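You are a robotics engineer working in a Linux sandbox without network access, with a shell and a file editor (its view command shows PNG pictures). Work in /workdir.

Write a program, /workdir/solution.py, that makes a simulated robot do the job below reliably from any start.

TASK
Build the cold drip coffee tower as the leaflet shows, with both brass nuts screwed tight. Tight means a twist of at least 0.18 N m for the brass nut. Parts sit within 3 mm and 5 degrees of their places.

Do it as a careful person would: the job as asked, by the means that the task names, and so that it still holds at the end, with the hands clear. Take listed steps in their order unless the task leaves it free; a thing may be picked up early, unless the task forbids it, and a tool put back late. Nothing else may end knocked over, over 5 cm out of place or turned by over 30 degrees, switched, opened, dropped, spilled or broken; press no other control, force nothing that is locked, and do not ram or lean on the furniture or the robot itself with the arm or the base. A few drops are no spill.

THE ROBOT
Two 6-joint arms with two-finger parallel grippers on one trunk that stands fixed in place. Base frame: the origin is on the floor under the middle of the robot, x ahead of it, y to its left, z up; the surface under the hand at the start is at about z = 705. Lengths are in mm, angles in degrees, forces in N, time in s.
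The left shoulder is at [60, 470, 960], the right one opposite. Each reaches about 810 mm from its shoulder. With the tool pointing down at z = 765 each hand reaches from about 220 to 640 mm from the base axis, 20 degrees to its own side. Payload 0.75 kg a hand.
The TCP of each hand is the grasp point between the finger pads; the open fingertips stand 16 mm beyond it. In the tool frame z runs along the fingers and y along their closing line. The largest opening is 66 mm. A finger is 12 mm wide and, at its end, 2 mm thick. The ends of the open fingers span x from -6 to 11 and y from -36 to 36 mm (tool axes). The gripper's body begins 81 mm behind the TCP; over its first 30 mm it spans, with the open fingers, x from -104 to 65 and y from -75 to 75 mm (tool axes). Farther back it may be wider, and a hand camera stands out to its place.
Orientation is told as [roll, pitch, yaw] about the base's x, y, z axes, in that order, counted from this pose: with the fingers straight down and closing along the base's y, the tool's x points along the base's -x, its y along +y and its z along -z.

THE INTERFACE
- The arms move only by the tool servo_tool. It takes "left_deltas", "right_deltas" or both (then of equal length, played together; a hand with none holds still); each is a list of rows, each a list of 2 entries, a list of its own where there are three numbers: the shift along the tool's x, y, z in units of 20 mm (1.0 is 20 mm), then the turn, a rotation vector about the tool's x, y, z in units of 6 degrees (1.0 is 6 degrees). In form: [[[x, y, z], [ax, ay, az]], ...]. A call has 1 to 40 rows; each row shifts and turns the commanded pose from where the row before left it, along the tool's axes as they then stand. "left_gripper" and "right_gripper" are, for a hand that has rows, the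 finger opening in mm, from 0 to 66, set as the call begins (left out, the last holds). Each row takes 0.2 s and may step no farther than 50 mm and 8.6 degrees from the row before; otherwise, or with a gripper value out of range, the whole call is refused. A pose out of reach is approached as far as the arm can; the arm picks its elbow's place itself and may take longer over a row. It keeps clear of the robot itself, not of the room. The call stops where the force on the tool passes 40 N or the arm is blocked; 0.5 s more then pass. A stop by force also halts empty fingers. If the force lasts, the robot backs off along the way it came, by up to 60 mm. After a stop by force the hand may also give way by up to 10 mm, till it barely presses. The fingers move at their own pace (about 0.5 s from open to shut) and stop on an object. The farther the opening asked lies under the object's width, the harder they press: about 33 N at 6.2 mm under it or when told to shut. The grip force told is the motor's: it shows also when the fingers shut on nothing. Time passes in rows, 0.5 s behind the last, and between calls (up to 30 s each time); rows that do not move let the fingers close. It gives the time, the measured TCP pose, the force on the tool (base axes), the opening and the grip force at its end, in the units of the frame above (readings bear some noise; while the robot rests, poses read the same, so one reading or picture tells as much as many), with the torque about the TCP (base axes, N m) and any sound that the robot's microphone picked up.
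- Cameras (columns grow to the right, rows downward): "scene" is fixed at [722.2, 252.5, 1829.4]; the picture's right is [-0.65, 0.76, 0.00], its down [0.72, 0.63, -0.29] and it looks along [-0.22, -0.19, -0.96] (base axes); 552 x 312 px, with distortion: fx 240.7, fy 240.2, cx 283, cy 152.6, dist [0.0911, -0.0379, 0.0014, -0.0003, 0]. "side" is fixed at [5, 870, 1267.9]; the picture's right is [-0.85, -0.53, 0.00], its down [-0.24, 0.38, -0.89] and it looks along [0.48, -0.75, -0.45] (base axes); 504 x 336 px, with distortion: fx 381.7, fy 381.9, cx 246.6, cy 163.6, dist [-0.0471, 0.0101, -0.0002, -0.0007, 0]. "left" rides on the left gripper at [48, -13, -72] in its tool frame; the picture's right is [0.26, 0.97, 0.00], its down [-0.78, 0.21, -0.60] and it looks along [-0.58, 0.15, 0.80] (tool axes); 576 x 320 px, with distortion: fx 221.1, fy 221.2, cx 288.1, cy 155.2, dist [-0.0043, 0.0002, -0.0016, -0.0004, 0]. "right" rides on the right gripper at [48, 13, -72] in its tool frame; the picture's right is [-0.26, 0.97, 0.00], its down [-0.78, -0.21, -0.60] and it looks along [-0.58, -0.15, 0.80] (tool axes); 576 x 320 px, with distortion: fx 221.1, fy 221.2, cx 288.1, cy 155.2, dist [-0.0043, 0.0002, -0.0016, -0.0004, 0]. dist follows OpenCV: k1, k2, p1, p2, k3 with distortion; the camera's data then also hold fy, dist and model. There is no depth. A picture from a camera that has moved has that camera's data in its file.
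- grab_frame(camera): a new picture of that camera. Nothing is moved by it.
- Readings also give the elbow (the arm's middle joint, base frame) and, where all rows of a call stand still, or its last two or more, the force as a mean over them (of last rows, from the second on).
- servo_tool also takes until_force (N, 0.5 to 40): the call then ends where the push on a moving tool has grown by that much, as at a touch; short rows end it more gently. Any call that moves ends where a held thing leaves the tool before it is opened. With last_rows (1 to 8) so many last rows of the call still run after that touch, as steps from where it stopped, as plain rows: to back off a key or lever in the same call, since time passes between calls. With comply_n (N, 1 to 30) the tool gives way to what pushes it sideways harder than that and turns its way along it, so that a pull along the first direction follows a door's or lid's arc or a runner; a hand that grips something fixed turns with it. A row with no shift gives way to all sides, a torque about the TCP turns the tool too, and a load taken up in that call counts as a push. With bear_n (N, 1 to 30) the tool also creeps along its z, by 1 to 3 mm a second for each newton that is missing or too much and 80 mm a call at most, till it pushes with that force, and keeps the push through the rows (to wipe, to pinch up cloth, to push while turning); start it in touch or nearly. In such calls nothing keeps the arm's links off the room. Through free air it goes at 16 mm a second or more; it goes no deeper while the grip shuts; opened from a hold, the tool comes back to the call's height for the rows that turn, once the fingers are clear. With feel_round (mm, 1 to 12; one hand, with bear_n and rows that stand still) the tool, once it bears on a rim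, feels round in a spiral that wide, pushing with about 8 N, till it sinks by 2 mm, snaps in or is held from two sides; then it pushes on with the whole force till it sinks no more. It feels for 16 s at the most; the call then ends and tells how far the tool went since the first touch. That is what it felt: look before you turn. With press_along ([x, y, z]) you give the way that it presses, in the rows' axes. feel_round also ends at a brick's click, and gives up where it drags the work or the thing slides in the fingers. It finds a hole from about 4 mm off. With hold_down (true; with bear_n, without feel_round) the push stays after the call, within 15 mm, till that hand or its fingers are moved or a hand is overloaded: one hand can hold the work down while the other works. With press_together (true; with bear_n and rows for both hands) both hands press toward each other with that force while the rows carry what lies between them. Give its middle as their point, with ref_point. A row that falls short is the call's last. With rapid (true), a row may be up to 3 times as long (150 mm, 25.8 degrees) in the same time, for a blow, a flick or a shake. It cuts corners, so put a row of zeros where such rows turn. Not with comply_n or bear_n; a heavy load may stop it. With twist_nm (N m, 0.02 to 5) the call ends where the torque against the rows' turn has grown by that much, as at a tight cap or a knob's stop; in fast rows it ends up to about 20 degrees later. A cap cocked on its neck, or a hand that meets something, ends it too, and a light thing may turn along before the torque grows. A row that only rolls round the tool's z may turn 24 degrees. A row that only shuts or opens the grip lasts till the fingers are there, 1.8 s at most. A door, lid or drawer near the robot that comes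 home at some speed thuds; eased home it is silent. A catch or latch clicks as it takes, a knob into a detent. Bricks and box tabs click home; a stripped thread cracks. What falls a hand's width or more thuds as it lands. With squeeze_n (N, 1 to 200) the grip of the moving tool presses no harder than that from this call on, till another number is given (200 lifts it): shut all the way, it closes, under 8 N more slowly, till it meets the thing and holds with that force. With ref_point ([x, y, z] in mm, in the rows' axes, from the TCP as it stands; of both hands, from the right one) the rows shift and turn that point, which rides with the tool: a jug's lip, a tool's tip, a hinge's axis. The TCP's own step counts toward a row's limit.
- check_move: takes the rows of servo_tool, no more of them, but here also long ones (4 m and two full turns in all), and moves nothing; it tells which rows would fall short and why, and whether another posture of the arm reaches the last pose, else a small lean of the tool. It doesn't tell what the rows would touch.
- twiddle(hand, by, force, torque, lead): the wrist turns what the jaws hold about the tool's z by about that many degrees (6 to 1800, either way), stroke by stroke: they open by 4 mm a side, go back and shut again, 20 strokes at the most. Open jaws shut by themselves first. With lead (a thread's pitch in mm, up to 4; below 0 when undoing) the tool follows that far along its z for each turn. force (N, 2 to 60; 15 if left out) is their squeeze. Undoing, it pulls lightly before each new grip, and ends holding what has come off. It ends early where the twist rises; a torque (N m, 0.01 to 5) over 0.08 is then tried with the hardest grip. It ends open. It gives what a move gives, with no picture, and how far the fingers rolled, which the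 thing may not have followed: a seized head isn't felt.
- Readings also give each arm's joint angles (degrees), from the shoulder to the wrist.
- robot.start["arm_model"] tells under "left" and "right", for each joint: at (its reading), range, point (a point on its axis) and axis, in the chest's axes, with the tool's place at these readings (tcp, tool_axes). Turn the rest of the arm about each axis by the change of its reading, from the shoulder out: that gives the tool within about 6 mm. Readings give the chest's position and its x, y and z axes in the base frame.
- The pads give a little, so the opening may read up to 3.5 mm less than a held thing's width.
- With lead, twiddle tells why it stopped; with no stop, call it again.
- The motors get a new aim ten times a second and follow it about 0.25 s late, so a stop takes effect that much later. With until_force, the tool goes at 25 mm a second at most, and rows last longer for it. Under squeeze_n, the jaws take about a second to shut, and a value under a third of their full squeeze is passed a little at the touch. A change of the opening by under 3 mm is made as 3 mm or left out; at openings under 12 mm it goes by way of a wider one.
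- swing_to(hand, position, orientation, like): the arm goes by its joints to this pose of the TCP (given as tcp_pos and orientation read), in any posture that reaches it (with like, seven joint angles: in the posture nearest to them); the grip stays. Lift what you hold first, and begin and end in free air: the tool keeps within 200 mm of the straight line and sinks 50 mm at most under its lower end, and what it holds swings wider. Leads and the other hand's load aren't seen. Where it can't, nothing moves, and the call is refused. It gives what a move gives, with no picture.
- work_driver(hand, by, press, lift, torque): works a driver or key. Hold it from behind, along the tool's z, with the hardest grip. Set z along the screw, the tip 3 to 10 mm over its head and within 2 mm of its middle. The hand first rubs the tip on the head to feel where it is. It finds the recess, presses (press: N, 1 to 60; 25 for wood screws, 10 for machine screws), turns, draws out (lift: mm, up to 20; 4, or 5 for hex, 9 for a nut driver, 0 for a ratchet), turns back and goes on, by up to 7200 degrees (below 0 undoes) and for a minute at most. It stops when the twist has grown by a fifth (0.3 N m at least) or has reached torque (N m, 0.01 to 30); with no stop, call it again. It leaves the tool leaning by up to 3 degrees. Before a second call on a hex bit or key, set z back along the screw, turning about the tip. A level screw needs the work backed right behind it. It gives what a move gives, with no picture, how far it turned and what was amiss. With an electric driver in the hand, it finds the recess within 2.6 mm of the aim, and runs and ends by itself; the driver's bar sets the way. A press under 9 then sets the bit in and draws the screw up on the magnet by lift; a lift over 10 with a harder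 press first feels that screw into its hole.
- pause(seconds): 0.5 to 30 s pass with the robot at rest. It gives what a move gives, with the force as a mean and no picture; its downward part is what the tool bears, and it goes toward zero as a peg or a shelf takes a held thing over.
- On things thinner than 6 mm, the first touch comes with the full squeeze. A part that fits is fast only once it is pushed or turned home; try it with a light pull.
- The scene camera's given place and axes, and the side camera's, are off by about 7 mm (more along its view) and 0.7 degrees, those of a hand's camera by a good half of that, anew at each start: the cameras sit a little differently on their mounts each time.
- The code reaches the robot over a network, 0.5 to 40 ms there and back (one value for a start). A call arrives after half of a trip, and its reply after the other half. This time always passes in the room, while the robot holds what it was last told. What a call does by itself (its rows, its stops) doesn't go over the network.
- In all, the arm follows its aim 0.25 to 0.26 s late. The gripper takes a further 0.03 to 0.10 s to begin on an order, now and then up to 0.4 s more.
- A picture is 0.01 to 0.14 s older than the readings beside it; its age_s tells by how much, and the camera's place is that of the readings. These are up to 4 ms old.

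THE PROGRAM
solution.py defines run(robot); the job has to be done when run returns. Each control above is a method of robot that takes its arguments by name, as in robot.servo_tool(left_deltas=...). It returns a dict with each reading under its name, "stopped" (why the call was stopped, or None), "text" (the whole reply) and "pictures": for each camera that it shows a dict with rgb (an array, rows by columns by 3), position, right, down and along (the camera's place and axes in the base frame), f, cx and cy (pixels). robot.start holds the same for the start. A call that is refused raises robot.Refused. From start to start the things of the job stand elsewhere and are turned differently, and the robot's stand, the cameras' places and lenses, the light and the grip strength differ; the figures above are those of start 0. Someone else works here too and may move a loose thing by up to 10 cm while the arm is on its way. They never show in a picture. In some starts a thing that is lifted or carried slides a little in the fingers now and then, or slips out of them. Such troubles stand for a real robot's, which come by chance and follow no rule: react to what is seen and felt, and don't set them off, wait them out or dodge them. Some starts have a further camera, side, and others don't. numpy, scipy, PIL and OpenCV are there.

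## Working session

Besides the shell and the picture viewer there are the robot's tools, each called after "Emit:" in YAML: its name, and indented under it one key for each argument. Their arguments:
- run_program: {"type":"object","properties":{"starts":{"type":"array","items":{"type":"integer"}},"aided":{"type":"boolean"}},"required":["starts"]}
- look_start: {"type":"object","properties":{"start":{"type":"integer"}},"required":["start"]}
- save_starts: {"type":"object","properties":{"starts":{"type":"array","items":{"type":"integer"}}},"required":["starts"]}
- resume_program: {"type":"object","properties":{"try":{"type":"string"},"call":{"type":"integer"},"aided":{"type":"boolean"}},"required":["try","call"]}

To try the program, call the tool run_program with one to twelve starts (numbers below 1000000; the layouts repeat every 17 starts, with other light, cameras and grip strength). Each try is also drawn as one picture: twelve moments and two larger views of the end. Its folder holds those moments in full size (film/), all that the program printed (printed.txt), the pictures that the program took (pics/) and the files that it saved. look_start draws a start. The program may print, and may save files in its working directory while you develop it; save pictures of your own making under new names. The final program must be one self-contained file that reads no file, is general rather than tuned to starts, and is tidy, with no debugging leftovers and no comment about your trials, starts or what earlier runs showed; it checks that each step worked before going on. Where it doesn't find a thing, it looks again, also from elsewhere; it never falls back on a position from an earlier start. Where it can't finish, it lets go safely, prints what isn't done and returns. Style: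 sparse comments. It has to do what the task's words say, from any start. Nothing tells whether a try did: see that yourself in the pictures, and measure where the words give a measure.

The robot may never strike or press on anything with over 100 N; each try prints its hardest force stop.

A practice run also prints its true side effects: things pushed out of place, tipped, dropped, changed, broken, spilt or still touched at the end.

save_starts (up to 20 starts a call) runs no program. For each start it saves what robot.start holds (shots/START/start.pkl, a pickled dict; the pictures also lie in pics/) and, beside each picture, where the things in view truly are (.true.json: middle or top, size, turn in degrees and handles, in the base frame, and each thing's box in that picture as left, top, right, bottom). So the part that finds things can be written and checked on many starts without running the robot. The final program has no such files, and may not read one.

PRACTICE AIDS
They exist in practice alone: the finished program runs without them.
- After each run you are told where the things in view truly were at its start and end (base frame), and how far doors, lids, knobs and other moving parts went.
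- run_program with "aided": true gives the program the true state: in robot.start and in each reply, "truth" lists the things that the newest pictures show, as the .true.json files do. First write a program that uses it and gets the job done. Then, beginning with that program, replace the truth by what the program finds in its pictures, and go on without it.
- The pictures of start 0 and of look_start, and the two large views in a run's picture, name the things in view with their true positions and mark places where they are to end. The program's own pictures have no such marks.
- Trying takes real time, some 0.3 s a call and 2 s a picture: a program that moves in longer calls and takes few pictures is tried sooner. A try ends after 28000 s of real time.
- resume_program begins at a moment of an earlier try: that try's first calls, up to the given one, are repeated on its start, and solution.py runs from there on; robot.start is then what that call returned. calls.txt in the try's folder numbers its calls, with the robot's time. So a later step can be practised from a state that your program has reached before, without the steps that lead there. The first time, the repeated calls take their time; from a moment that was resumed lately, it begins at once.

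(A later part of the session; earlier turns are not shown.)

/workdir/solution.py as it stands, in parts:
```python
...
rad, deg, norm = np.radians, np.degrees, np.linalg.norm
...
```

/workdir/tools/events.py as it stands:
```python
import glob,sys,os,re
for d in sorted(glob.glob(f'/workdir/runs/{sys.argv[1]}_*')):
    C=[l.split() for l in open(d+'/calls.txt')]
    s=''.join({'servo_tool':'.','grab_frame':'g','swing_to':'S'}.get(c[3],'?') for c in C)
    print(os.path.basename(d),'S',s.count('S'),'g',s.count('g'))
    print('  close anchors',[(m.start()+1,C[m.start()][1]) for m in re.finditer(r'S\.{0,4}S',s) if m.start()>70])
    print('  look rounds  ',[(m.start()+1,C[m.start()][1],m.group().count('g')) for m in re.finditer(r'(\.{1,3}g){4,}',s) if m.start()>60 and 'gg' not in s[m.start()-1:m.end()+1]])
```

Emit:
run_program:
  starts: [112,113,114,115,116,117,118,119,138,155]
  aided: false

```text
start 112: the program ran to its end; ended at 1576 s after 939 calls; force stops 0; side effects: none; picture: runs/041_start112/film.png
truly, at the start (base frame, mm): amber jar middle [645.0, 175.0, 736.0], turned 74.0 degrees; jar strainer middle [507.0, 522.0, 722.0], turned 18.0 degrees; grounds cup middle [625.0, 592.0, 732.0], turned 1.0 degrees; stemmed filter middle [309.0, 376.0, 743.0], turned 33.0 degrees; drip spreader middle [417.0, 533.0, 720.0], turned -71.0 degrees; water tank middle [495.0, 245.0, 742.0], turned -173.0 degrees; needle valve middle [372.0, -150.0, 764.0], turned -90.0 degrees; tank lid middle [337.0, -202.0, 721.0], turned -173.0 degrees; tower shelf middle [665.0, -280.0, 719.0], turned -118.0 degrees; brass sleeve middle [457.0, -140.0, 756.0], turned -90.0 degrees; tower shelf middle [535.0, -225.0, 719.0], turned -90.0 degrees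; brass sleeve middle [457.0, -255.0, 756.0], turned -90.0 degrees; brass nut middle [316.0, -125.0, 715.0], turned -29.0 degrees; brass nut middle [379.0, -320.0, 722.0], turned -2.0 degrees; tower parts board middle [497.0, -225.0, 719.0], turned -90.0 degrees; drip tower base middle [522.0, 90.0, 817.0], turned -90.0 degrees
truly, at the end (base frame, mm): amber jar middle [363.0, 13.0, 757.0], turned 89.0 degrees; jar strainer middle [364.0, 13.0, 789.0], turned -23.0 degrees; grounds cup middle [363.0, 14.0, 836.0], turned -134.0 degrees; stemmed filter middle [364.0, 14.0, 857.0], turned 171.0 degrees; drip spreader middle [363.0, 14.0, 869.0], turned -158.0 degrees; water tank middle [363.0, 14.0, 937.0], turned 124.0 degrees; needle valve middle [363.0, 14.0, 946.0], turned -80.0 degrees; tank lid middle [363.0, 14.0, 975.0], turned 155.0 degrees; tower shelf middle [363.0, 13.0, 909.0], turned -92.0 degrees; brass sleeve middle [361.0, -61.0, 862.0], turned -92.0 degrees; tower shelf middle [363.0, 14.0, 815.0], turned -91.0 degrees; brass sleeve middle [365.0, 88.0, 862.0], turned -30.0 degrees; brass nut middle [361.0, -61.0, 922.0], turned -95.0 degrees; brass nut middle [365.0, 89.0, 922.0], turned -5.0 degrees; teal gym shorts middle [420.0, -583.0, 740.0], its own corners (two of the hem, then the upper outer ends) [[469.0, -594.0, 706.0], [464.0, -477.0, 706.0], [353.0, -464.0, 710.0], [330.0, -612.0, 707.0]], the middle of its top edge [399.0, -506.0, 706.0], 18% lying open; glassware board middle [497.0, 405.0, 709.0], turned -90.0 degrees
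truly, parts that move: coffee mill crank turns from 0 (shut) to 360 (open) degrees: 0 at the start, 0 to 0 on the way, 0 at the end

start 113: the program ran to its end; ended at 1385 s after 796 calls; force stops 0; side effects: none; picture: runs/041_start113/film.png
truly, at the start (base frame, mm): amber jar middle [484.0, 255.0, 740.0], turned 140.0 degrees; jar strainer middle [427.0, 427.0, 722.0], turned 107.0 degrees; grounds cup middle [595.0, 463.0, 746.0], turned 22.0 degrees; stemmed filter middle [295.0, 289.0, 747.0], turned -58.0 degrees; drip spreader middle [459.0, 514.0, 721.0], turned -165.0 degrees; water tank middle [589.0, 103.0, 742.0], turned -72.0 degrees; needle valve middle [322.0, -150.0, 764.0], turned -90.0 degrees; tank lid middle [327.0, -230.0, 721.0], turned -90.0 degrees; tower shelf middle [572.0, -225.0, 719.0], turned -90.0 degrees; brass sleeve middle [407.0, -140.0, 756.0], turned -90.0 degrees; tower shelf middle [495.0, -276.0, 719.0], turned 89.0 degrees; brass sleeve middle [407.0, -255.0, 756.0], turned -90.0 degrees; brass nut middle [332.0, -295.0, 722.0], turned 38.0 degrees; brass nut middle [416.0, -188.0, 722.0], turned -158.0 degrees; tower parts board middle [447.0, -225.0, 719.0], turned -90.0 degrees; drip tower base middle [472.0, 90.0, 817.0], turned -90.0 degrees
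truly, at the end (base frame, mm): amber jar middle [341.0, 10.0, 757.0], turned 136.0 degrees; jar strainer middle [341.0, 10.0, 789.0], turned 154.0 degrees; grounds cup middle [340.0, 10.0, 836.0], turned 45.0 degrees; stemmed filter middle [341.0, 10.0, 857.0], turned 12.0 degrees; drip spreader middle [341.0, 11.0, 869.0], turned 142.0 degrees; water tank middle [341.0, 10.0, 937.0], turned -78.0 degrees; needle valve middle [341.0, 11.0, 946.0], turned -46.0 degrees; tank lid middle [340.0, 11.0, 975.0], turned -126.0 degrees; tower shelf middle [340.0, 10.0, 815.0], turned -93.0 degrees; brass sleeve middle [337.0, -64.0, 862.0], turned -94.0 degrees; tower shelf middle [341.0, 11.0, 909.0], turned 87.0 degrees; brass sleeve middle [345.0, 86.0, 862.0], turned -32.0 degrees; brass nut middle [337.0, -65.0, 922.0], turned -66.0 degrees; brass nut middle [345.0, 85.0, 922.0], turned 175.0 degrees; teal gym shorts middle [370.0, -583.0, 740.0], its own corners (two of the hem, then the upper outer ends) [[419.0, -594.0, 706.0], [414.0, -477.0, 706.0], [303.0, -464.0, 710.0], [280.0, -612.0, 707.0]], the middle of its top edge [349.0, -506.0, 706.0], 18% lying open; coffee mill crank middle [590.0, -637.0, 903.0], turned to 0.0 degrees (shut 0.0, open 360.0)
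truly, parts that move: coffee mill crank turns from 0 (shut) to 360 (open) degrees: 0 at the start, 0 to 0 on the way, 0 at the end

start 114: the program ran to its end; ended at 1469 s after 888 calls; force stops 1, the hardest at 46 N; side effects: none; picture: runs/041_start114/film.png
truly, at the start (base frame, mm): amber jar middle [529.0, 337.0, 745.0], turned 40.0 degrees; jar strainer middle [425.0, 561.0, 722.0], turned 177.0 degrees; grounds cup middle [503.0, 431.0, 746.0], turned 25.0 degrees; stemmed filter middle [256.0, 405.0, 747.0], turned -142.0 degrees; drip spreader middle [251.0, 543.0, 721.0], turned 18.0 degrees; water tank middle [383.0, 371.0, 751.0], turned 62.0 degrees; needle valve middle [272.0, -100.0, 764.0], turned -90.0 degrees; tank lid middle [213.0, -74.0, 718.0], turned -150.0 degrees; tower shelf middle [540.0, -232.0, 719.0], turned 71.0 degrees; brass sleeve middle [357.0, -90.0, 756.0], turned -90.0 degrees; tower shelf middle [419.0, -230.0, 719.0], turned 89.0 degrees; brass sleeve middle [357.0, -205.0, 756.0], turned -90.0 degrees; brass nut middle [241.0, -208.0, 722.0], turned -49.0 degrees; brass nut middle [261.0, -262.0, 722.0], turned -18.0 degrees; tower parts board middle [397.0, -175.0, 719.0], turned -90.0 degrees; drip tower base middle [422.0, 140.0, 817.0], turned -90.0 degrees
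truly, at the end (base frame, mm): amber jar middle [350.0, 75.0, 757.0], turned 85.0 degrees; jar strainer middle [350.0, 75.0, 789.0], turned 118.0 degrees; grounds cup middle [350.0, 76.0, 836.0], turned 70.0 degrees; stemmed filter middle [351.0, 77.0, 857.0], turned -23.0 degrees; drip spreader middle [350.0, 76.0, 869.0], turned -118.0 degrees; water tank middle [351.0, 75.0, 937.0], turned -14.0 degrees; needle valve middle [350.0, 75.0, 946.0], turned -135.0 degrees; tank lid middle [351.0, 75.0, 975.0], turned 92.0 degrees; tower shelf middle [350.0, 75.0, 815.0], turned 90.0 degrees; brass sleeve middle [351.0, 0.0, 862.0], turned -93.0 degrees; tower shelf middle [351.0, 75.0, 909.0], turned 90.0 degrees; brass sleeve middle [351.0, 150.0, 862.0], turned -104.0 degrees; brass nut middle [351.0, 150.0, 922.0], turned -129.0 degrees; brass nut middle [351.0, 0.0, 922.0], turned -131.0 degrees; teal gym shorts middle [320.0, -533.0, 740.0], its own corners (two of the hem, then the upper outer ends) [[369.0, -544.0, 706.0], [364.0, -427.0, 706.0], [253.0, -414.0, 710.0], [230.0, -562.0, 707.0]], the middle of its top edge [299.0, -456.0, 706.0], 18% lying open; coffee mill crank middle [540.0, -587.0, 903.0], turned to 0.0 degrees (shut 0.0, open 360.0)
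truly, parts that move: coffee mill crank turns from 0 (shut) to 360 (open) degrees: 0 at the start, 0 to 0 on the way, 0 at the end; coffee mill drawer slides from 0 (shut) to 75 (open) mm: 0 at the start, 0 to 0 on the way, 0 at the end

start 115: the program ran to its end; ended at 1380 s after 813 calls; force stops 0; side effects: none; picture: runs/041_start115/film.png
truly, at the start (base frame, mm): amber jar middle [489.0, 206.0, 736.0], turned -84.0 degrees; jar strainer middle [397.0, 412.0, 722.0], turned -42.0 degrees; grounds cup middle [506.0, 388.0, 746.0], turned -3.0 degrees; stemmed filter middle [299.0, 346.0, 747.0], turned 104.0 degrees; drip spreader middle [226.0, 241.0, 720.0], turned 139.0 degrees; water tank middle [409.0, 305.0, 751.0], turned -86.0 degrees; needle valve middle [269.0, -202.0, 764.0], turned -90.0 degrees; tank lid middle [221.0, -361.0, 721.0], turned -33.0 degrees; tower shelf middle [519.0, -277.0, 719.0], turned -90.0 degrees; brass sleeve middle [354.0, -192.0, 756.0], turned -90.0 degrees; tower shelf middle [432.0, -277.0, 719.0], turned -90.0 degrees; brass sleeve middle [354.0, -307.0, 756.0], turned -90.0 degrees; brass nut middle [305.0, -408.0, 717.0], turned -46.0 degrees; brass nut middle [354.0, -364.0, 722.0], turned -90.0 degrees; drip tower base middle [422.0, 40.0, 817.0], turned -90.0 degrees; glassware board middle [395.0, 364.0, 709.0], turned -86.0 degrees
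truly, at the end (base frame, mm): amber jar middle [345.0, -5.0, 757.0], turned -86.0 degrees; jar strainer middle [345.0, -5.0, 789.0], turned 5.0 degrees; grounds cup middle [343.0, -4.0, 836.0], turned 41.0 degrees; stemmed filter middle [343.0, -3.0, 857.0], turned 179.0 degrees; drip spreader middle [344.0, -3.0, 869.0], turned -55.0 degrees; water tank middle [345.0, -4.0, 937.0], turned -150.0 degrees; needle valve middle [345.0, -4.0, 946.0], turned -135.0 degrees; tank lid middle [345.0, -4.0, 975.0], turned -168.0 degrees; tower shelf middle [344.0, -4.0, 815.0], turned -91.0 degrees; brass sleeve middle [345.0, 71.0, 862.0], turned -92.0 degrees; tower shelf middle [344.0, -4.0, 909.0], turned -91.0 degrees; brass sleeve middle [343.0, -80.0, 862.0], turned -3.0 degrees; brass nut middle [343.0, -79.0, 922.0], turned 27.0 degrees; brass nut middle [345.0, 71.0, 922.0], turned -84.0 degrees; teal gym shorts middle [320.0, -633.0, 740.0], its own corners (two of the hem, then the upper outer ends) [[369.0, -644.0, 706.0], [364.0, -527.0, 706.0], [253.0, -514.0, 710.0], [230.0, -662.0, 707.0]], the middle of its top edge [299.0, -556.0, 706.0], 18% lying open; coffee mill crank middle [540.0, -687.0, 903.0], turned to 0.0 degrees (shut 0.0, open 360.0)
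truly, parts that move: coffee mill crank turns from 0 (shut) to 360 (open) degrees: 0 at the start, 0 to 0 on the way, 0 at the end

start 116: the program ran to its end; ended at 1546 s after 873 calls; force stops 0; side effects: none; picture: runs/041_start116/film.png
truly, at the start (base frame, mm): amber jar middle [535.0, -19.0, 736.0], turned -96.0 degrees; jar strainer middle [362.0, 218.0, 722.0], turned 81.0 degrees; grounds cup middle [475.0, 175.0, 746.0], turned 96.0 degrees; stemmed filter middle [317.0, 293.0, 747.0], turned 177.0 degrees; drip spreader middle [213.0, 181.0, 721.0], turned 78.0 degrees; water tank middle [408.0, 47.0, 742.0], turned -43.0 degrees; needle valve middle [260.0, -341.0, 764.0], turned -84.0 degrees; tank lid middle [277.0, -473.0, 721.0], turned -120.0 degrees; tower shelf middle [503.0, -356.0, 719.0], turned -88.0 degrees; brass sleeve middle [343.0, -323.0, 756.0], turned -84.0 degrees; tower shelf middle [429.0, -400.0, 719.0], turned -84.0 degrees; brass sleeve middle [354.0, -437.0, 756.0], turned -84.0 degrees; brass nut middle [294.0, -295.0, 722.0], turned 4.0 degrees; brass nut middle [239.0, -298.0, 722.0], turned -60.0 degrees; tower parts board middle [391.0, -403.0, 719.0], turned -84.0 degrees; drip tower base middle [422.0, -110.0, 817.0], turned -90.0 degrees
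truly, at the end (base frame, mm): amber jar middle [340.0, -91.0, 757.0], turned -125.0 degrees; jar strainer middle [339.0, -90.0, 789.0], turned 94.0 degrees; grounds cup middle [339.0, -89.0, 836.0], turned 85.0 degrees; stemmed filter middle [339.0, -88.0, 857.0], turned 132.0 degrees; drip spreader middle [339.0, -89.0, 869.0], turned 174.0 degrees; water tank middle [339.0, -90.0, 937.0], turned 0.0 degrees; needle valve middle [339.0, -90.0, 946.0], turned -116.0 degrees; tank lid middle [339.0, -90.0, 975.0], turned 58.0 degrees; tower shelf middle [339.0, -90.0, 815.0], turned -89.0 degrees; brass sleeve middle [340.0, -165.0, 862.0], turned -85.0 degrees; tower shelf middle [339.0, -90.0, 909.0], turned -90.0 degrees; brass sleeve middle [338.0, -16.0, 862.0], turned -99.0 degrees; brass nut middle [338.0, -15.0, 922.0], turned -124.0 degrees; brass nut middle [340.0, -165.0, 922.0], turned 130.0 degrees; tower parts board middle [391.0, -404.0, 719.0], turned -84.0 degrees; teal gym shorts middle [320.0, -783.0, 740.0], its own corners (two of the hem, then the upper outer ends) [[369.0, -794.0, 706.0], [364.0, -677.0, 706.0], [253.0, -664.0, 710.0], [230.0, -812.0, 707.0]], the middle of its top edge [299.0, -706.0, 706.0], 18% lying open
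truly, parts that move: coffee mill crank turns from 0 (shut) to 360 (open) degrees: 0 at the start, 0 to 0 on the way, 0 at the end

start 117: the program ran to its end; ended at 1480 s after 851 calls; force stops 0; side effects: none; picture: runs/041_start117/film.png
truly, at the start (base frame, mm): amber jar middle [598.0, 289.0, 745.0], turned 91.0 degrees; jar strainer middle [583.0, 470.0, 722.0], turned 14.0 degrees; grounds cup middle [560.0, 382.0, 746.0], turned 167.0 degrees; stemmed filter middle [268.0, 212.0, 742.0], turned -37.0 degrees; drip spreader middle [286.0, 471.0, 721.0], turned 55.0 degrees; water tank middle [590.0, 108.0, 742.0], turned -94.0 degrees; needle valve middle [322.0, -200.0, 764.0], turned -90.0 degrees; tank lid middle [281.0, -255.0, 721.0], turned -80.0 degrees; tower shelf middle [572.0, -275.0, 719.0], turned -90.0 degrees; brass sleeve middle [407.0, -190.0, 756.0], turned -90.0 degrees; tower shelf middle [478.0, -304.0, 719.0], turned 83.0 degrees; brass sleeve middle [407.0, -305.0, 756.0], turned -90.0 degrees; brass nut middle [478.0, -173.0, 722.0], turned -39.0 degrees; brass nut middle [350.0, -322.0, 722.0], turned 119.0 degrees; tower parts board middle [447.0, -275.0, 719.0], turned -90.0 degrees; drip tower base middle [472.0, 40.0, 817.0], turned -90.0 degrees
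truly, at the end (base frame, mm): amber jar middle [351.0, -17.0, 757.0], turned 138.0 degrees; jar strainer middle [351.0, -16.0, 789.0], turned -76.0 degrees; grounds cup middle [352.0, -16.0, 836.0], turned -144.0 degrees; stemmed filter middle [351.0, -15.0, 857.0], turned 77.0 degrees; drip spreader middle [351.0, -16.0, 869.0], turned -54.0 degrees; water tank middle [351.0, -17.0, 937.0], turned -104.0 degrees; needle valve middle [351.0, -17.0, 946.0], turned -168.0 degrees; tank lid middle [351.0, -17.0, 975.0], turned -172.0 degrees; tower shelf middle [352.0, -16.0, 815.0], turned -88.0 degrees; brass sleeve middle [354.0, -91.0, 862.0], turned -136.0 degrees; tower shelf middle [351.0, -17.0, 909.0], turned 92.0 degrees; brass sleeve middle [349.0, 58.0, 862.0], turned -73.0 degrees; brass nut middle [349.0, 58.0, 922.0], turned -38.0 degrees; brass nut middle [354.0, -92.0, 922.0], turned 81.0 degrees; teal gym shorts middle [370.0, -633.0, 740.0], its own corners (two of the hem, then the upper outer ends) [[419.0, -644.0, 706.0], [414.0, -527.0, 706.0], [303.0, -514.0, 710.0], [280.0, -662.0, 707.0]], the middle of its top edge [349.0, -556.0, 706.0], 18% lying open; coffee mill crank middle [590.0, -687.0, 903.0], turned to 0.0 degrees (shut 0.0, open 360.0)
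truly, parts that move: coffee mill crank turns from 0 (shut) to 360 (open) degrees: 0 at the start, 0 to 0 on the way, 0 at the end

start 118: the program ran to its end; ended at 1443 s after 854 calls; force stops 0; side effects: none; picture: runs/041_start118/film.png
truly, at the start (base frame, mm): amber jar middle [544.0, 166.0, 742.0], turned -42.0 degrees; jar strainer middle [481.0, 426.0, 722.0], turned -81.0 degrees; grounds cup middle [395.0, 408.0, 746.0], turned 79.0 degrees; stemmed filter middle [291.0, 276.0, 747.0], turned 69.0 degrees; drip spreader middle [262.0, 403.0, 718.0], turned 94.0 degrees; water tank middle [457.0, 245.0, 751.0], turned -90.0 degrees; needle valve middle [322.0, -250.0, 764.0], turned -90.0 degrees; tank lid middle [278.0, -358.0, 721.0], turned -60.0 degrees; tower shelf middle [570.0, -243.0, 719.0], turned 84.0 degrees; brass sleeve middle [407.0, -240.0, 756.0], turned -90.0 degrees; tower shelf middle [485.0, -325.0, 719.0], turned -90.0 degrees; brass sleeve middle [407.0, -355.0, 756.0], turned -90.0 degrees; brass nut middle [398.0, -460.0, 715.0], turned 176.0 degrees; brass nut middle [298.0, -429.0, 722.0], turned 174.0 degrees; tower parts board middle [447.0, -325.0, 719.0], turned -90.0 degrees; drip tower base middle [472.0, -10.0, 817.0], turned -90.0 degrees
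truly, at the end (base frame, mm): amber jar middle [347.0, -6.0, 757.0], turned -17.0 degrees; jar strainer middle [347.0, -6.0, 789.0], turned 164.0 degrees; grounds cup middle [345.0, -7.0, 836.0], turned 49.0 degrees; stemmed filter middle [345.0, -7.0, 857.0], turned 144.0 degrees; drip spreader middle [345.0, -6.0, 869.0], turned -76.0 degrees; water tank middle [346.0, -6.0, 937.0], turned -153.0 degrees; needle valve middle [346.0, -6.0, 946.0], turned -89.0 degrees; tank lid middle [346.0, -6.0, 975.0], turned -120.0 degrees; tower shelf middle [346.0, -6.0, 815.0], turned 90.0 degrees; brass sleeve middle [346.0, -81.0, 862.0], turned -91.0 degrees; tower shelf middle [346.0, -6.0, 909.0], turned -90.0 degrees; brass sleeve middle [346.0, 69.0, 862.0], turned -1.0 degrees; brass nut middle [346.0, -81.0, 922.0], turned 11.0 degrees; brass nut middle [346.0, 69.0, 922.0], turned -110.0 degrees; teal gym shorts middle [370.0, -683.0, 740.0], its own corners (two of the hem, then the upper outer ends) [[419.0, -694.0, 706.0], [414.0, -577.0, 706.0], [303.0, -564.0, 710.0], [280.0, -712.0, 707.0]], the middle of its top edge [349.0, -606.0, 706.0], 18% lying open; tower parts board middle [447.0, -325.0, 719.0], turned -90.0 degrees
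truly, parts that move: coffee mill crank turns from 0 (shut) to 360 (open) degrees: 0 at the start, 0 to 0 on the way, 0 at the end

start 119: the program ran to its end; ended at 1323 s after 788 calls; force stops 0; side effects: none; picture: runs/041_start119/film.png
truly, at the start (base frame, mm): amber jar middle [630.0, 236.0, 745.0], turned -84.0 degrees; jar strainer middle [486.0, 442.0, 719.0], turned 34.0 degrees; grounds cup middle [365.0, 391.0, 746.0], turned 162.0 degrees; stemmed filter middle [335.0, 285.0, 747.0], turned -166.0 degrees; drip spreader middle [513.0, 351.0, 721.0], turned 73.0 degrees; water tank middle [642.0, 139.0, 742.0], turned 143.0 degrees; needle valve middle [348.0, -260.0, 764.0], turned -88.0 degrees; tank lid middle [329.0, -336.0, 721.0], turned 145.0 degrees; tower shelf middle [594.0, -335.0, 719.0], turned -93.0 degrees; brass sleeve middle [433.0, -248.0, 756.0], turned -88.0 degrees; tower shelf middle [513.0, -330.0, 719.0], turned -88.0 degrees; brass sleeve middle [436.0, -363.0, 756.0], turned -88.0 degrees; brass nut middle [611.0, -189.0, 713.0], turned -128.0 degrees; brass nut middle [392.0, -417.0, 722.0], turned 147.0 degrees; drip tower base middle [522.0, -10.0, 817.0], turned -90.0 degrees; glassware board middle [497.0, 305.0, 709.0], turned -90.0 degrees
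truly, at the end (base frame, mm): amber jar middle [350.0, -10.0, 757.0], turned -85.0 degrees; jar strainer middle [350.0, -9.0, 789.0], turned -34.0 degrees; grounds cup middle [348.0, -10.0, 836.0], turned 131.0 degrees; stemmed filter middle [347.0, -9.0, 857.0], turned -168.0 degrees; drip spreader middle [348.0, -9.0, 869.0], turned 42.0 degrees; water tank middle [349.0, -10.0, 937.0], turned 113.0 degrees; needle valve middle [349.0, -10.0, 946.0], turned -40.0 degrees; tank lid middle [349.0, -10.0, 975.0], turned 131.0 degrees; tower shelf middle [349.0, -9.0, 909.0], turned -91.0 degrees; brass sleeve middle [350.0, 65.0, 862.0], turned -92.0 degrees; tower shelf middle [349.0, -9.0, 815.0], turned 89.0 degrees; brass sleeve middle [348.0, -84.0, 862.0], turned -74.0 degrees; brass nut middle [349.0, -84.0, 922.0], turned -164.0 degrees; brass nut middle [350.0, 66.0, 922.0], turned 130.0 degrees; teal gym shorts middle [420.0, -683.0, 740.0], its own corners (two of the hem, then the upper outer ends) [[469.0, -694.0, 706.0], [464.0, -577.0, 706.0], [353.0, -564.0, 710.0], [330.0, -712.0, 707.0]], the middle of its top edge [399.0, -606.0, 706.0], 18% lying open; tower parts board middle [475.0, -331.0, 719.0], turned -88.0 degrees
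truly, parts that move: coffee mill crank turns from 0 (shut) to 360 (open) degrees: 0 at the start, 0 to 0 on the way, 0 at the end

start 138: the program ran to its end; ended at 1291 s after 769 calls; force stops 0; side effects: none; picture: runs/041_start138/film.png
truly, at the start (base frame, mm): amber jar middle [485.0, 198.0, 740.0], turned -35.0 degrees; jar strainer middle [501.0, 457.0, 722.0], turned 79.0 degrees; grounds cup middle [614.0, 337.0, 746.0], turned -45.0 degrees; stemmed filter middle [392.0, 327.0, 747.0], turned 28.0 degrees; drip spreader middle [372.0, 454.0, 721.0], turned -26.0 degrees; water tank middle [625.0, 203.0, 742.0], turned -131.0 degrees; needle valve middle [368.0, -204.0, 764.0], turned -91.0 degrees; tank lid middle [339.0, -386.0, 721.0], turned 29.0 degrees; tower shelf middle [617.0, -284.0, 719.0], turned -91.0 degrees; brass sleeve middle [453.0, -196.0, 756.0], turned -91.0 degrees; tower shelf middle [530.0, -282.0, 719.0], turned -91.0 degrees; brass sleeve middle [451.0, -311.0, 756.0], turned -91.0 degrees; brass nut middle [461.0, -385.0, 722.0], turned -179.0 degrees; brass nut middle [639.0, -144.0, 713.0], turned 161.0 degrees; drip tower base middle [522.0, 40.0, 817.0], turned -90.0 degrees; glassware board middle [503.0, 347.0, 709.0], turned -89.0 degrees
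truly, at the end (base frame, mm): amber jar middle [366.0, -17.0, 757.0], turned -21.0 degrees; jar strainer middle [365.0, -17.0, 789.0], turned 49.0 degrees; grounds cup middle [365.0, -15.0, 836.0], turned -62.0 degrees; stemmed filter middle [364.0, -15.0, 857.0], turned 9.0 degrees; drip spreader middle [365.0, -15.0, 869.0], turned 14.0 degrees; water tank middle [366.0, -16.0, 937.0], turned -146.0 degrees; needle valve middle [366.0, -16.0, 946.0], turned -91.0 degrees; tank lid middle [366.0, -17.0, 975.0], turned 27.0 degrees; tower shelf middle [365.0, -16.0, 815.0], turned -91.0 degrees; brass sleeve middle [364.0, -92.0, 862.0], turned -92.0 degrees; tower shelf middle [365.0, -16.0, 909.0], turned -91.0 degrees; brass sleeve middle [367.0, 59.0, 862.0], turned -77.0 degrees; brass nut middle [367.0, 59.0, 922.0], turned -107.0 degrees; brass nut middle [364.0, -91.0, 922.0], turned 145.0 degrees; teal gym shorts middle [420.0, -633.0, 740.0], its own corners (two of the hem, then the upper outer ends) [[469.0, -644.0, 706.0], [464.0, -527.0, 706.0], [353.0, -514.0, 710.0], [330.0, -662.0, 707.0]], the middle of its top edge [399.0, -556.0, 706.0], 18% lying open; glassware board middle [503.0, 347.0, 709.0], turned -89.0 degrees
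truly, parts that move: coffee mill crank turns from 0 (shut) to 360 (open) degrees: 0 at the start, 0 to 0 on the way, 0 at the end; coffee mill drawer slides from 0 (shut) to 75 (open) mm: 0 at the start, 0 to 0 on the way, 0 at the end

start 155: the program ran to its end; ended at 1448 s after 859 calls; force stops 0; side effects: none; picture: runs/041_start155/film.png
truly, at the start (base frame, mm): amber jar middle [485.0, 198.0, 740.0], turned -35.0 degrees; jar strainer middle [501.0, 457.0, 722.0], turned 79.0 degrees; grounds cup middle [614.0, 337.0, 746.0], turned -45.0 degrees; stemmed filter middle [392.0, 327.0, 747.0], turned 28.0 degrees; drip spreader middle [372.0, 454.0, 721.0], turned -26.0 degrees; water tank middle [625.0, 203.0, 742.0], turned -131.0 degrees; needle valve middle [368.0, -204.0, 764.0], turned -91.0 degrees; tank lid middle [339.0, -386.0, 721.0], turned 29.0 degrees; tower shelf middle [617.0, -284.0, 719.0], turned -91.0 degrees; brass sleeve middle [453.0, -196.0, 756.0], turned -91.0 degrees; tower shelf middle [530.0, -282.0, 719.0], turned -91.0 degrees; brass sleeve middle [451.0, -311.0, 756.0], turned -91.0 degrees; brass nut middle [461.0, -385.0, 722.0], turned -179.0 degrees; brass nut middle [639.0, -144.0, 713.0], turned 161.0 degrees; tower parts board middle [492.0, -282.0, 719.0], turned -91.0 degrees; drip tower base middle [522.0, 40.0, 817.0], turned -90.0 degrees
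truly, at the end (base frame, mm): amber jar middle [366.0, -21.0, 757.0], turned -24.0 degrees; jar strainer middle [366.0, -21.0, 789.0], turned 47.0 degrees; grounds cup middle [366.0, -21.0, 836.0], turned -72.0 degrees; stemmed filter middle [366.0, -20.0, 857.0], turned 12.0 degrees; drip spreader middle [366.0, -20.0, 869.0], turned -70.0 degrees; water tank middle [368.0, -22.0, 937.0], turned -154.0 degrees; needle valve middle [368.0, -22.0, 946.0], turned -93.0 degrees; tank lid middle [368.0, -21.0, 975.0], turned 28.0 degrees; tower shelf middle [367.0, -22.0, 909.0], turned -92.0 degrees; brass sleeve middle [365.0, -97.0, 862.0], turned -121.0 degrees; tower shelf middle [366.0, -22.0, 815.0], turned 88.0 degrees; brass sleeve middle [369.0, 53.0, 862.0], turned -76.0 degrees; brass nut middle [369.0, 53.0, 922.0], turned -113.0 degrees; brass nut middle [364.0, -96.0, 922.0], turned 38.0 degrees; teal gym shorts middle [420.0, -633.0, 740.0], its own corners (two of the hem, then the upper outer ends) [[469.0, -644.0, 706.0], [464.0, -527.0, 706.0], [353.0, -514.0, 710.0], [330.0, -662.0, 707.0]], the middle of its top edge [399.0, -556.0, 706.0], 18% lying open; glassware board middle [503.0, 347.0, 709.0], turned -89.0 degrees
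truly, parts that move: coffee mill crank turns from 0 (shut) to 360 (open) degrees: 0 at the start, 0 to 0 on the way, 0 at the end; coffee mill drawer slides from 0 (shut) to 75 (open) mm: 0 at the start, 0 to 0 on the way, 0 at the end
```

```bash
cd /workdir && cmp solution.py sol_041.py && echo same; cat runs/041_*/printed.txt | wc -c; python tools/events.py 041; python - <<'EOF'
import numpy as np
E={112:([(363,13),(364,13),(363,14),(364,14),(363,14),(363,14),(363,14),(363,14),(363,13),(363,14)],[(361,-61),(365,88)],[(361,-61),(365,89)]),
113:([(341,10),(341,10),(340,10),(341,10),(341,11),(341,10),(341,11),(340,11),(340,10),(341,11)],[(337,-64),(345,86)],[(337,-65),(345,85)]),
114:([(350,75),(350,75),(350,76),(351,77),(350,76),(351,75),(350,75),(351,75),(350,75),(351,75)],[(351,0),(351,150)],[(351,0),(351,150)]),
115:([(345,-5),(345,-5),(343,-4),(343,-3),(344,-3),(345,-4),(345,-4),(345,-4),(344,-4),(344,-4)],[(343,-80),(345,71)],[(343,-79),(345,71)]),
116:([(340,-91),(339,-90),(339,-89),(339,-88),(339,-89),(339,-90),(339,-90),(339,-90),(339,-90),(339,-90)],[(340,-165),(338,-16)],[(340,-165),(338,-15)]),
117:([(351,-17),(351,-16),(352,-16),(351,-15),(351,-16),(351,-17),(351,-17),(351,-17),(352,-16),(351,-17)],[(354,-91),(349,58)],[(354,-92),(349,58)]),
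118:([(347,-6),(347,-6),(345,-7),(345,-7),(345,-6),(346,-6),(346,-6),(346,-6),(346,-6),(346,-6)],[(346,-81),(346,69)],[(346,-81),(346,69)]),
119:([(350,-10),(350,-9),(348,-10),(347,-9),(348,-9),(349,-10),(349,-10),(349,-10),(349,-9),(349,-9)],[(348,-84),(350,65)],[(349,-84),(350,66)]),
138:([(366,-17),(365,-17),(365,-15),(364,-15),(365,-15),(366,-16),(366,-16),(366,-17),(365,-16),(365,-16)],[(364,-92),(367,59)],[(364,-91),(367,59)]),
155:([(366,-21),(366,-21),(366,-21),(366,-20),(366,-20),(368,-22),(368,-22),(368,-21),(367,-22),(366,-22)],[(365,-97),(369,53)],[(364,-96),(369,53)])}
for s,(a,sl,n) in E.items():
    d=np.linalg.norm(np.array(a)-np.mean(n,0),axis=1)
    print(s,'max off axis',d.max().round(1),'sleeve-nut',np.linalg.norm(np.subtract(sl,n),axis=1).max().round(1))
EOF
rm -f v/*.png; python - <<'EOF'
import cv2,glob,numpy as np
ims=[]
for d in sorted(glob.glob('/workdir/runs/041_*')):
    F=sorted(glob.glob(d+'/film/*.png'))
    a,b=[cv2.imread(F[k])[19:381] for k in (0,11)]
    g=lambda x:cv2.cvtColor(x,cv2.COLOR_BGR2GRAY)
    im=np.dstack([g(b),g(b),g(a)])
    cv2.putText(im,d[-3:],(4,20),0,.7,(0,255,255),2);ims.append(im)
ims+= [ims[0]*0]*2
cv2.imwrite('/workdir/v/a.png',np.vstack([np.hstack(ims[k:k+3]) for k in range(0,12,3)]))
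EOF
```

```text
same
0
041_start112 S 32 g 266
  close anchors [(97, '222.7'), (161, '339.1'), (171, '360.1'), (231, '465.4'), (383, '724.7'), (544, '990.1'), (865, '1463.5'), (937, '1569.9')]
  look rounds   [(174, '363.5', 8), (250, '505.0', 9)]
041_start113 S 35 g 233
  close anchors [(90, '205.3'), (146, '315.6'), (158, '340.3'), (214, '446.9'), (312, '606.2'), (440, '822.2'), (661, '1168.9'), (715, '1263.5'), (794, '1378.7')]
  look rounds   [(161, '343.8', 8), (666, '1175.3', 7)]
041_start114 S 33 g 263
  close anchors [(90, '202.1'), (155, '324.3'), (212, '421.1'), (255, '495.5'), (379, '693.4'), (532, '934.2'), (676, '1153.5'), (807, '1351.7'), (886, '1462.3')]
  look rounds   []
041_start115 S 30 g 232
  close anchors [(90, '199.7'), (159, '320.3'), (200, '407.6'), (333, '612.4'), (466, '847.5'), (730, '1251.5'), (811, '1373.7')]
  look rounds   []
041_start116 S 37 g 259
  close anchors [(92, '205.1'), (140, '282.8'), (147, '300.6'), (203, '404.6'), (242, '485.9'), (361, '659.6'), (738, '1264.0'), (742, '1268.3'), (800, '1421.5'), (871, '1540.6')]
  look rounds   [(151, '304.7', 9), (745, '1274.8', 4), (756, '1300.0', 7)]
041_start117 S 36 g 246
  close anchors [(81, '184.1'), (123, '265.3'), (202, '437.9'), (235, '516.6'), (338, '675.5'), (479, '906.7'), (740, '1299.2'), (786, '1375.4'), (849, '1474.1')]
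  look rounds   [(128, '270.6', 8), (156, '346.5', 9), (790, '1379.7', 9)]
041_start118 S 34 g 252
  close anchors [(90, '197.9'), (171, '337.1'), (211, '412.9'), (315, '579.4'), (459, '813.4'), (734, '1243.7'), (762, '1287.2'), (852, '1437.1')]
  look rounds   []
041_start119 S 30 g 232
  close anchors [(81, '184.2'), (137, '292.5'), (176, '368.0'), (285, '538.6'), (442, '799.0'), (701, '1194.2'), (786, '1317.1')]
  look rounds   []
041_start138 S 30 g 225
  close anchors [(88, '199.6'), (147, '302.3'), (187, '387.9'), (288, '543.3'), (425, '766.6'), (695, '1176.2'), (767, '1284.6')]
  look rounds   []
041_start155 S 35 g 261
  close anchors [(81, '184.3'), (152, '306.4'), (190, '389.7'), (197, '403.5'), (323, '605.9'), (462, '820.5'), (590, '1010.4'), (788, '1340.5'), (857, '1442.3')]
  look rounds   [(201, '407.6', 9), (610, '1053.4', 9)]
112 max off axis 1.4 sleeve-nut 1.0
113 max off axis 1.4 sleeve-nut 1.0
114 max off axis 2.0 sleeve-nut 0.0
115 max off axis 1.4 sleeve-nut 1.0
116 max off axis 2.0 sleeve-nut 1.0
117 max off axis 2.1 sleeve-nut 1.0
118 max off axis 1.4 sleeve-nut 0.0
119 max off axis 2.5 sleeve-nut 1.0
138 max off axis 1.8 sleeve-nut 1.0
155 max off axis 1.6 sleeve-nut 1.4
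```

View /workdir/v/a.png

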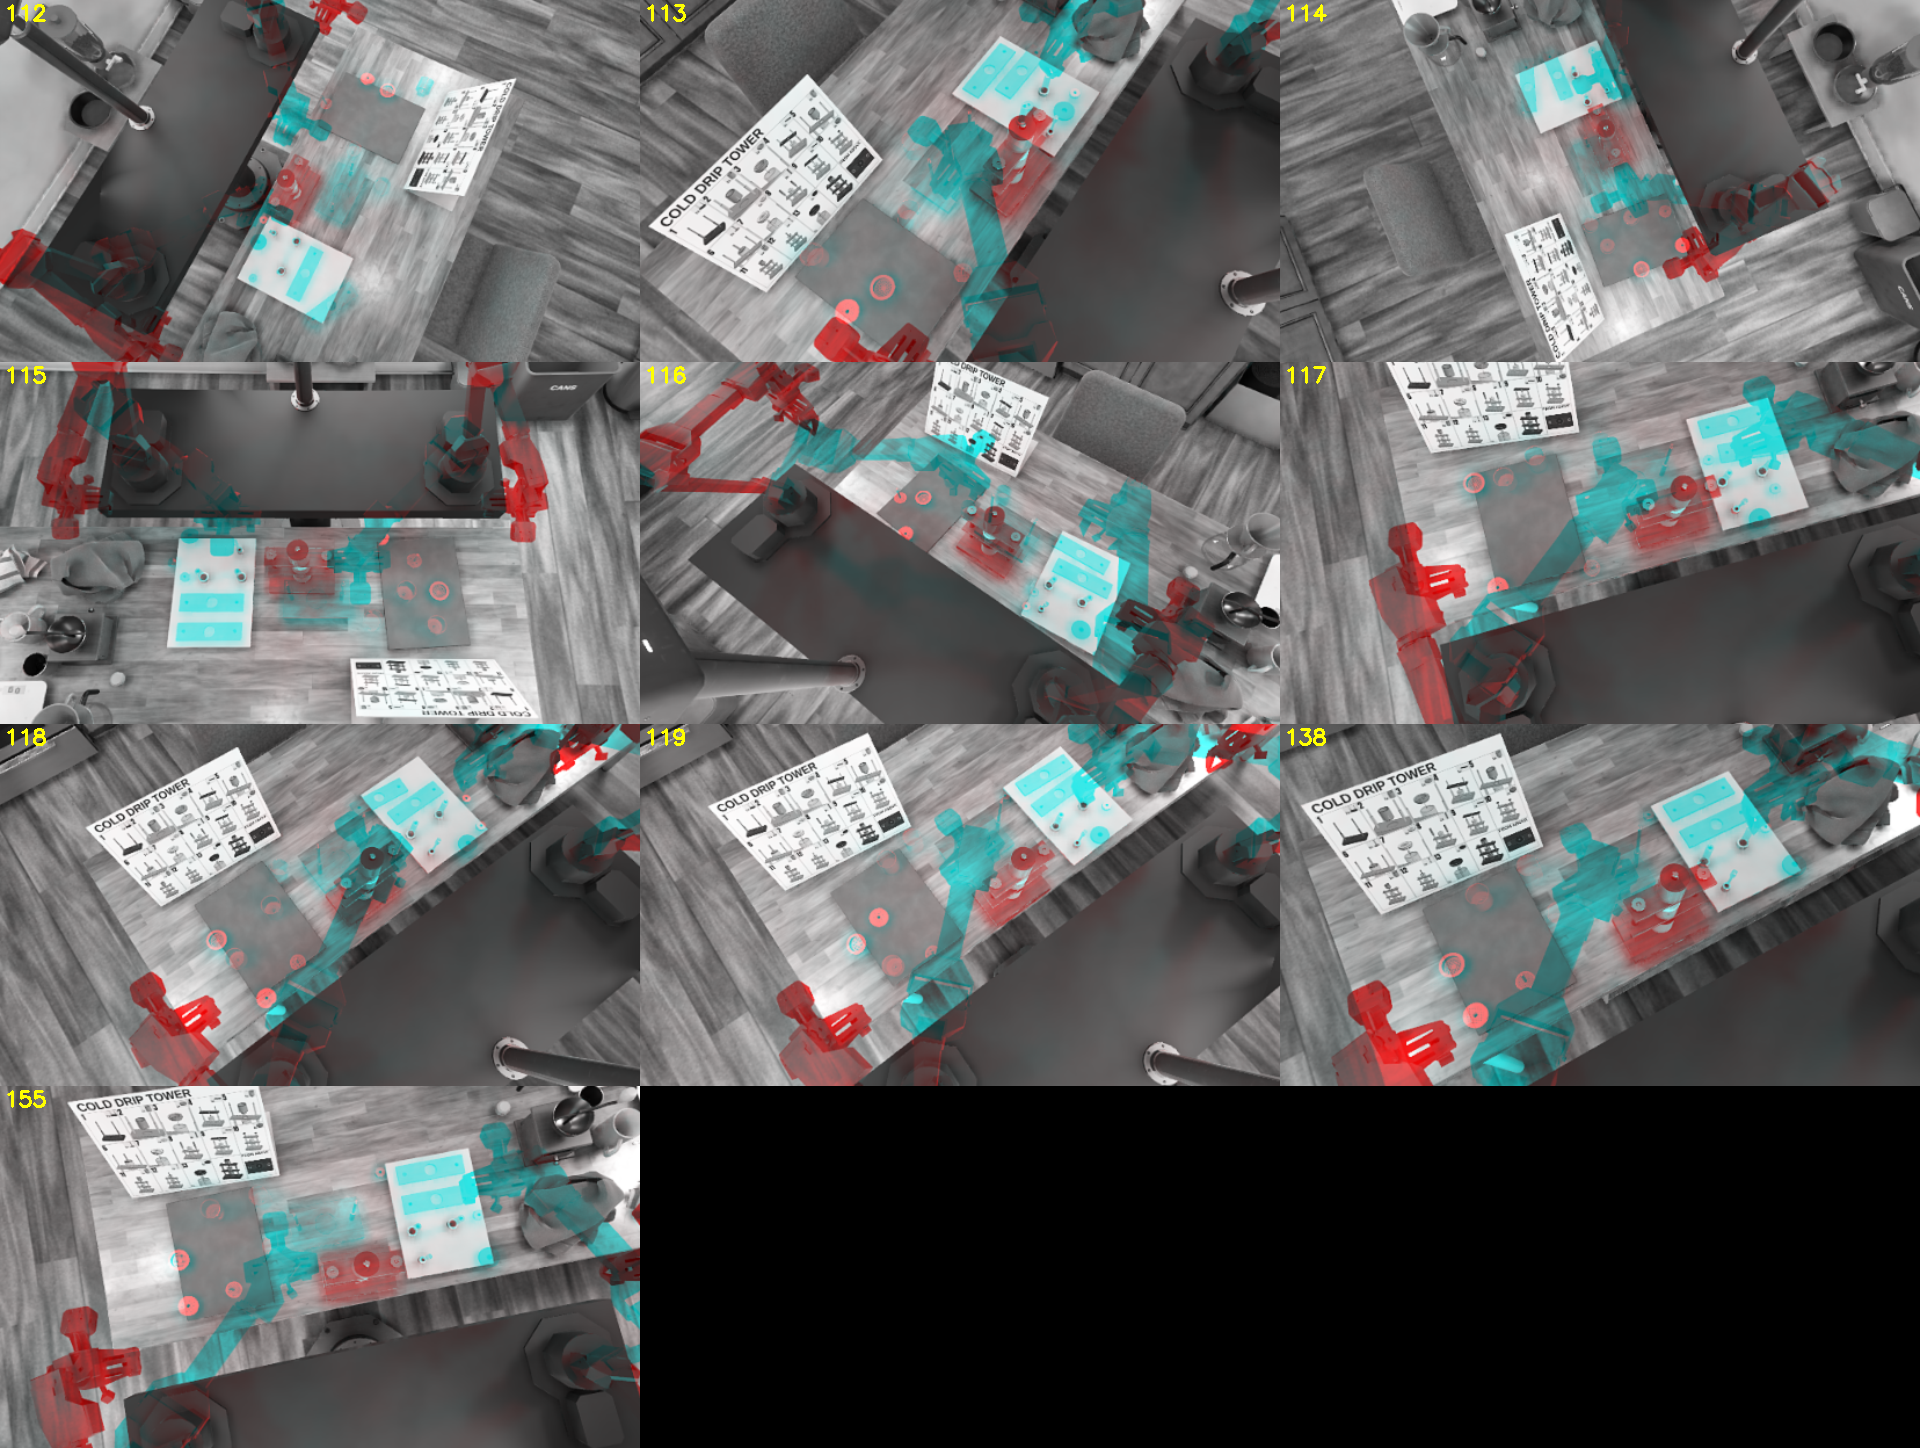

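```bash
cd /workdir && cmp solution.py sol_041.py && echo same; cat tools/around.py | head -50; ls runs | grep 041; ls runs/041_start112 | head -20; sed -n 160,178p runs/041_start112/calls.txt | cut -c1-220
```

```text
same
import glob,sys,os,cv2,numpy as np
def strip(run,call,before=2,after=4,w=384):
    d=f'/workdir/runs/{run}'
    G=[int(l.split()[0]) for l in open(d+'/calls.txt') if 'grab_frame' in l]
    F=[f for f in sorted(glob.glob(d+'/pics/*.png')) if not os.path.basename(f).startswith('000')]
    assert len(F)==len(G),(len(F),len(G))
    k=next(i for i,n in enumerate(G) if n>=call)
    ims=[]
    for i in range(k-before,k+after):
        im=cv2.resize(cv2.imread(F[i]),(w,w*320//576),interpolation=cv2.INTER_AREA)
        cv2.putText(im,f'{run[9:]} c{G[i]} {"L" if "left" in F[i] else "R"}',(4,16),0,.55,(0,255,255),2);ims.append(im)
    return np.hstack(ims)
if __name__=='__main__':
    a=sys.argv[2:];cv2.imwrite(sys.argv[1],np.vstack([strip(r,int(c),2,3) for r,c in zip(a[::2],a[1::2])]))
041_start112
041_start113
041_start114
041_start115
041_start116
041_start117
041_start118
041_start119
041_start138
041_start155
calls.txt
film
film.png
pics
printed.txt
solution.py
160 338.4 s servo_tool
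161 339.1 s swing_to
162 347.6 s servo_tool
163 348.4 s swing_to
164 349.7 s servo_tool
165 354.4 s servo_tool
166 355.2 s servo_tool
167 355.2 s grab_frame
168 356.9 s servo_tool
169 358.3 s servo_tool
170 359.4 s servo_tool
171 360.1 s swing_to
172 360.9 s swing_to
173 362.0 s servo_tool
174 363.5 s servo_tool
175 364.2 s servo_tool
176 368.2 s servo_tool
177 368.2 s grab_frame
178 370.9 s servo_tool
```

```bash
cd /workdir && for s in 112 113 114 115 116 117 118 119 138 155; do echo "== $s: $(wc -l < runs/041_start$s/calls.txt) calls"; grep -n -i -E "slip|left the|leaves|thud|fell|drop|force pass|blocked|overload" runs/041_start$s/calls.txt | cut -c1-220 | head -12; done
```

```text
== 112: 939 calls
== 113: 796 calls
== 114: 888 calls
== 115: 813 calls
== 116: 873 calls
== 117: 851 calls
== 118: 854 calls
== 119: 788 calls
== 138: 769 calls
== 155: 859 calls
```

```bash
cd /workdir && rm -f v/*.png; python tools/around.py v/a.png 041_start112 174 041_start113 161 041_start113 664 041_start116 143 041_start116 741 && python tools/around.py v/b.png 041_start117 126 041_start117 159 041_start117 789 041_start155 200 041_start155 593 && python tools/around.py v/c.png 041_start114 255 041_start114 676 041_start118 762 041_start155 613 041_start112 253; ls v
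```

```text
a.png
b.png
c.png
p1.txt
p2.txt
```

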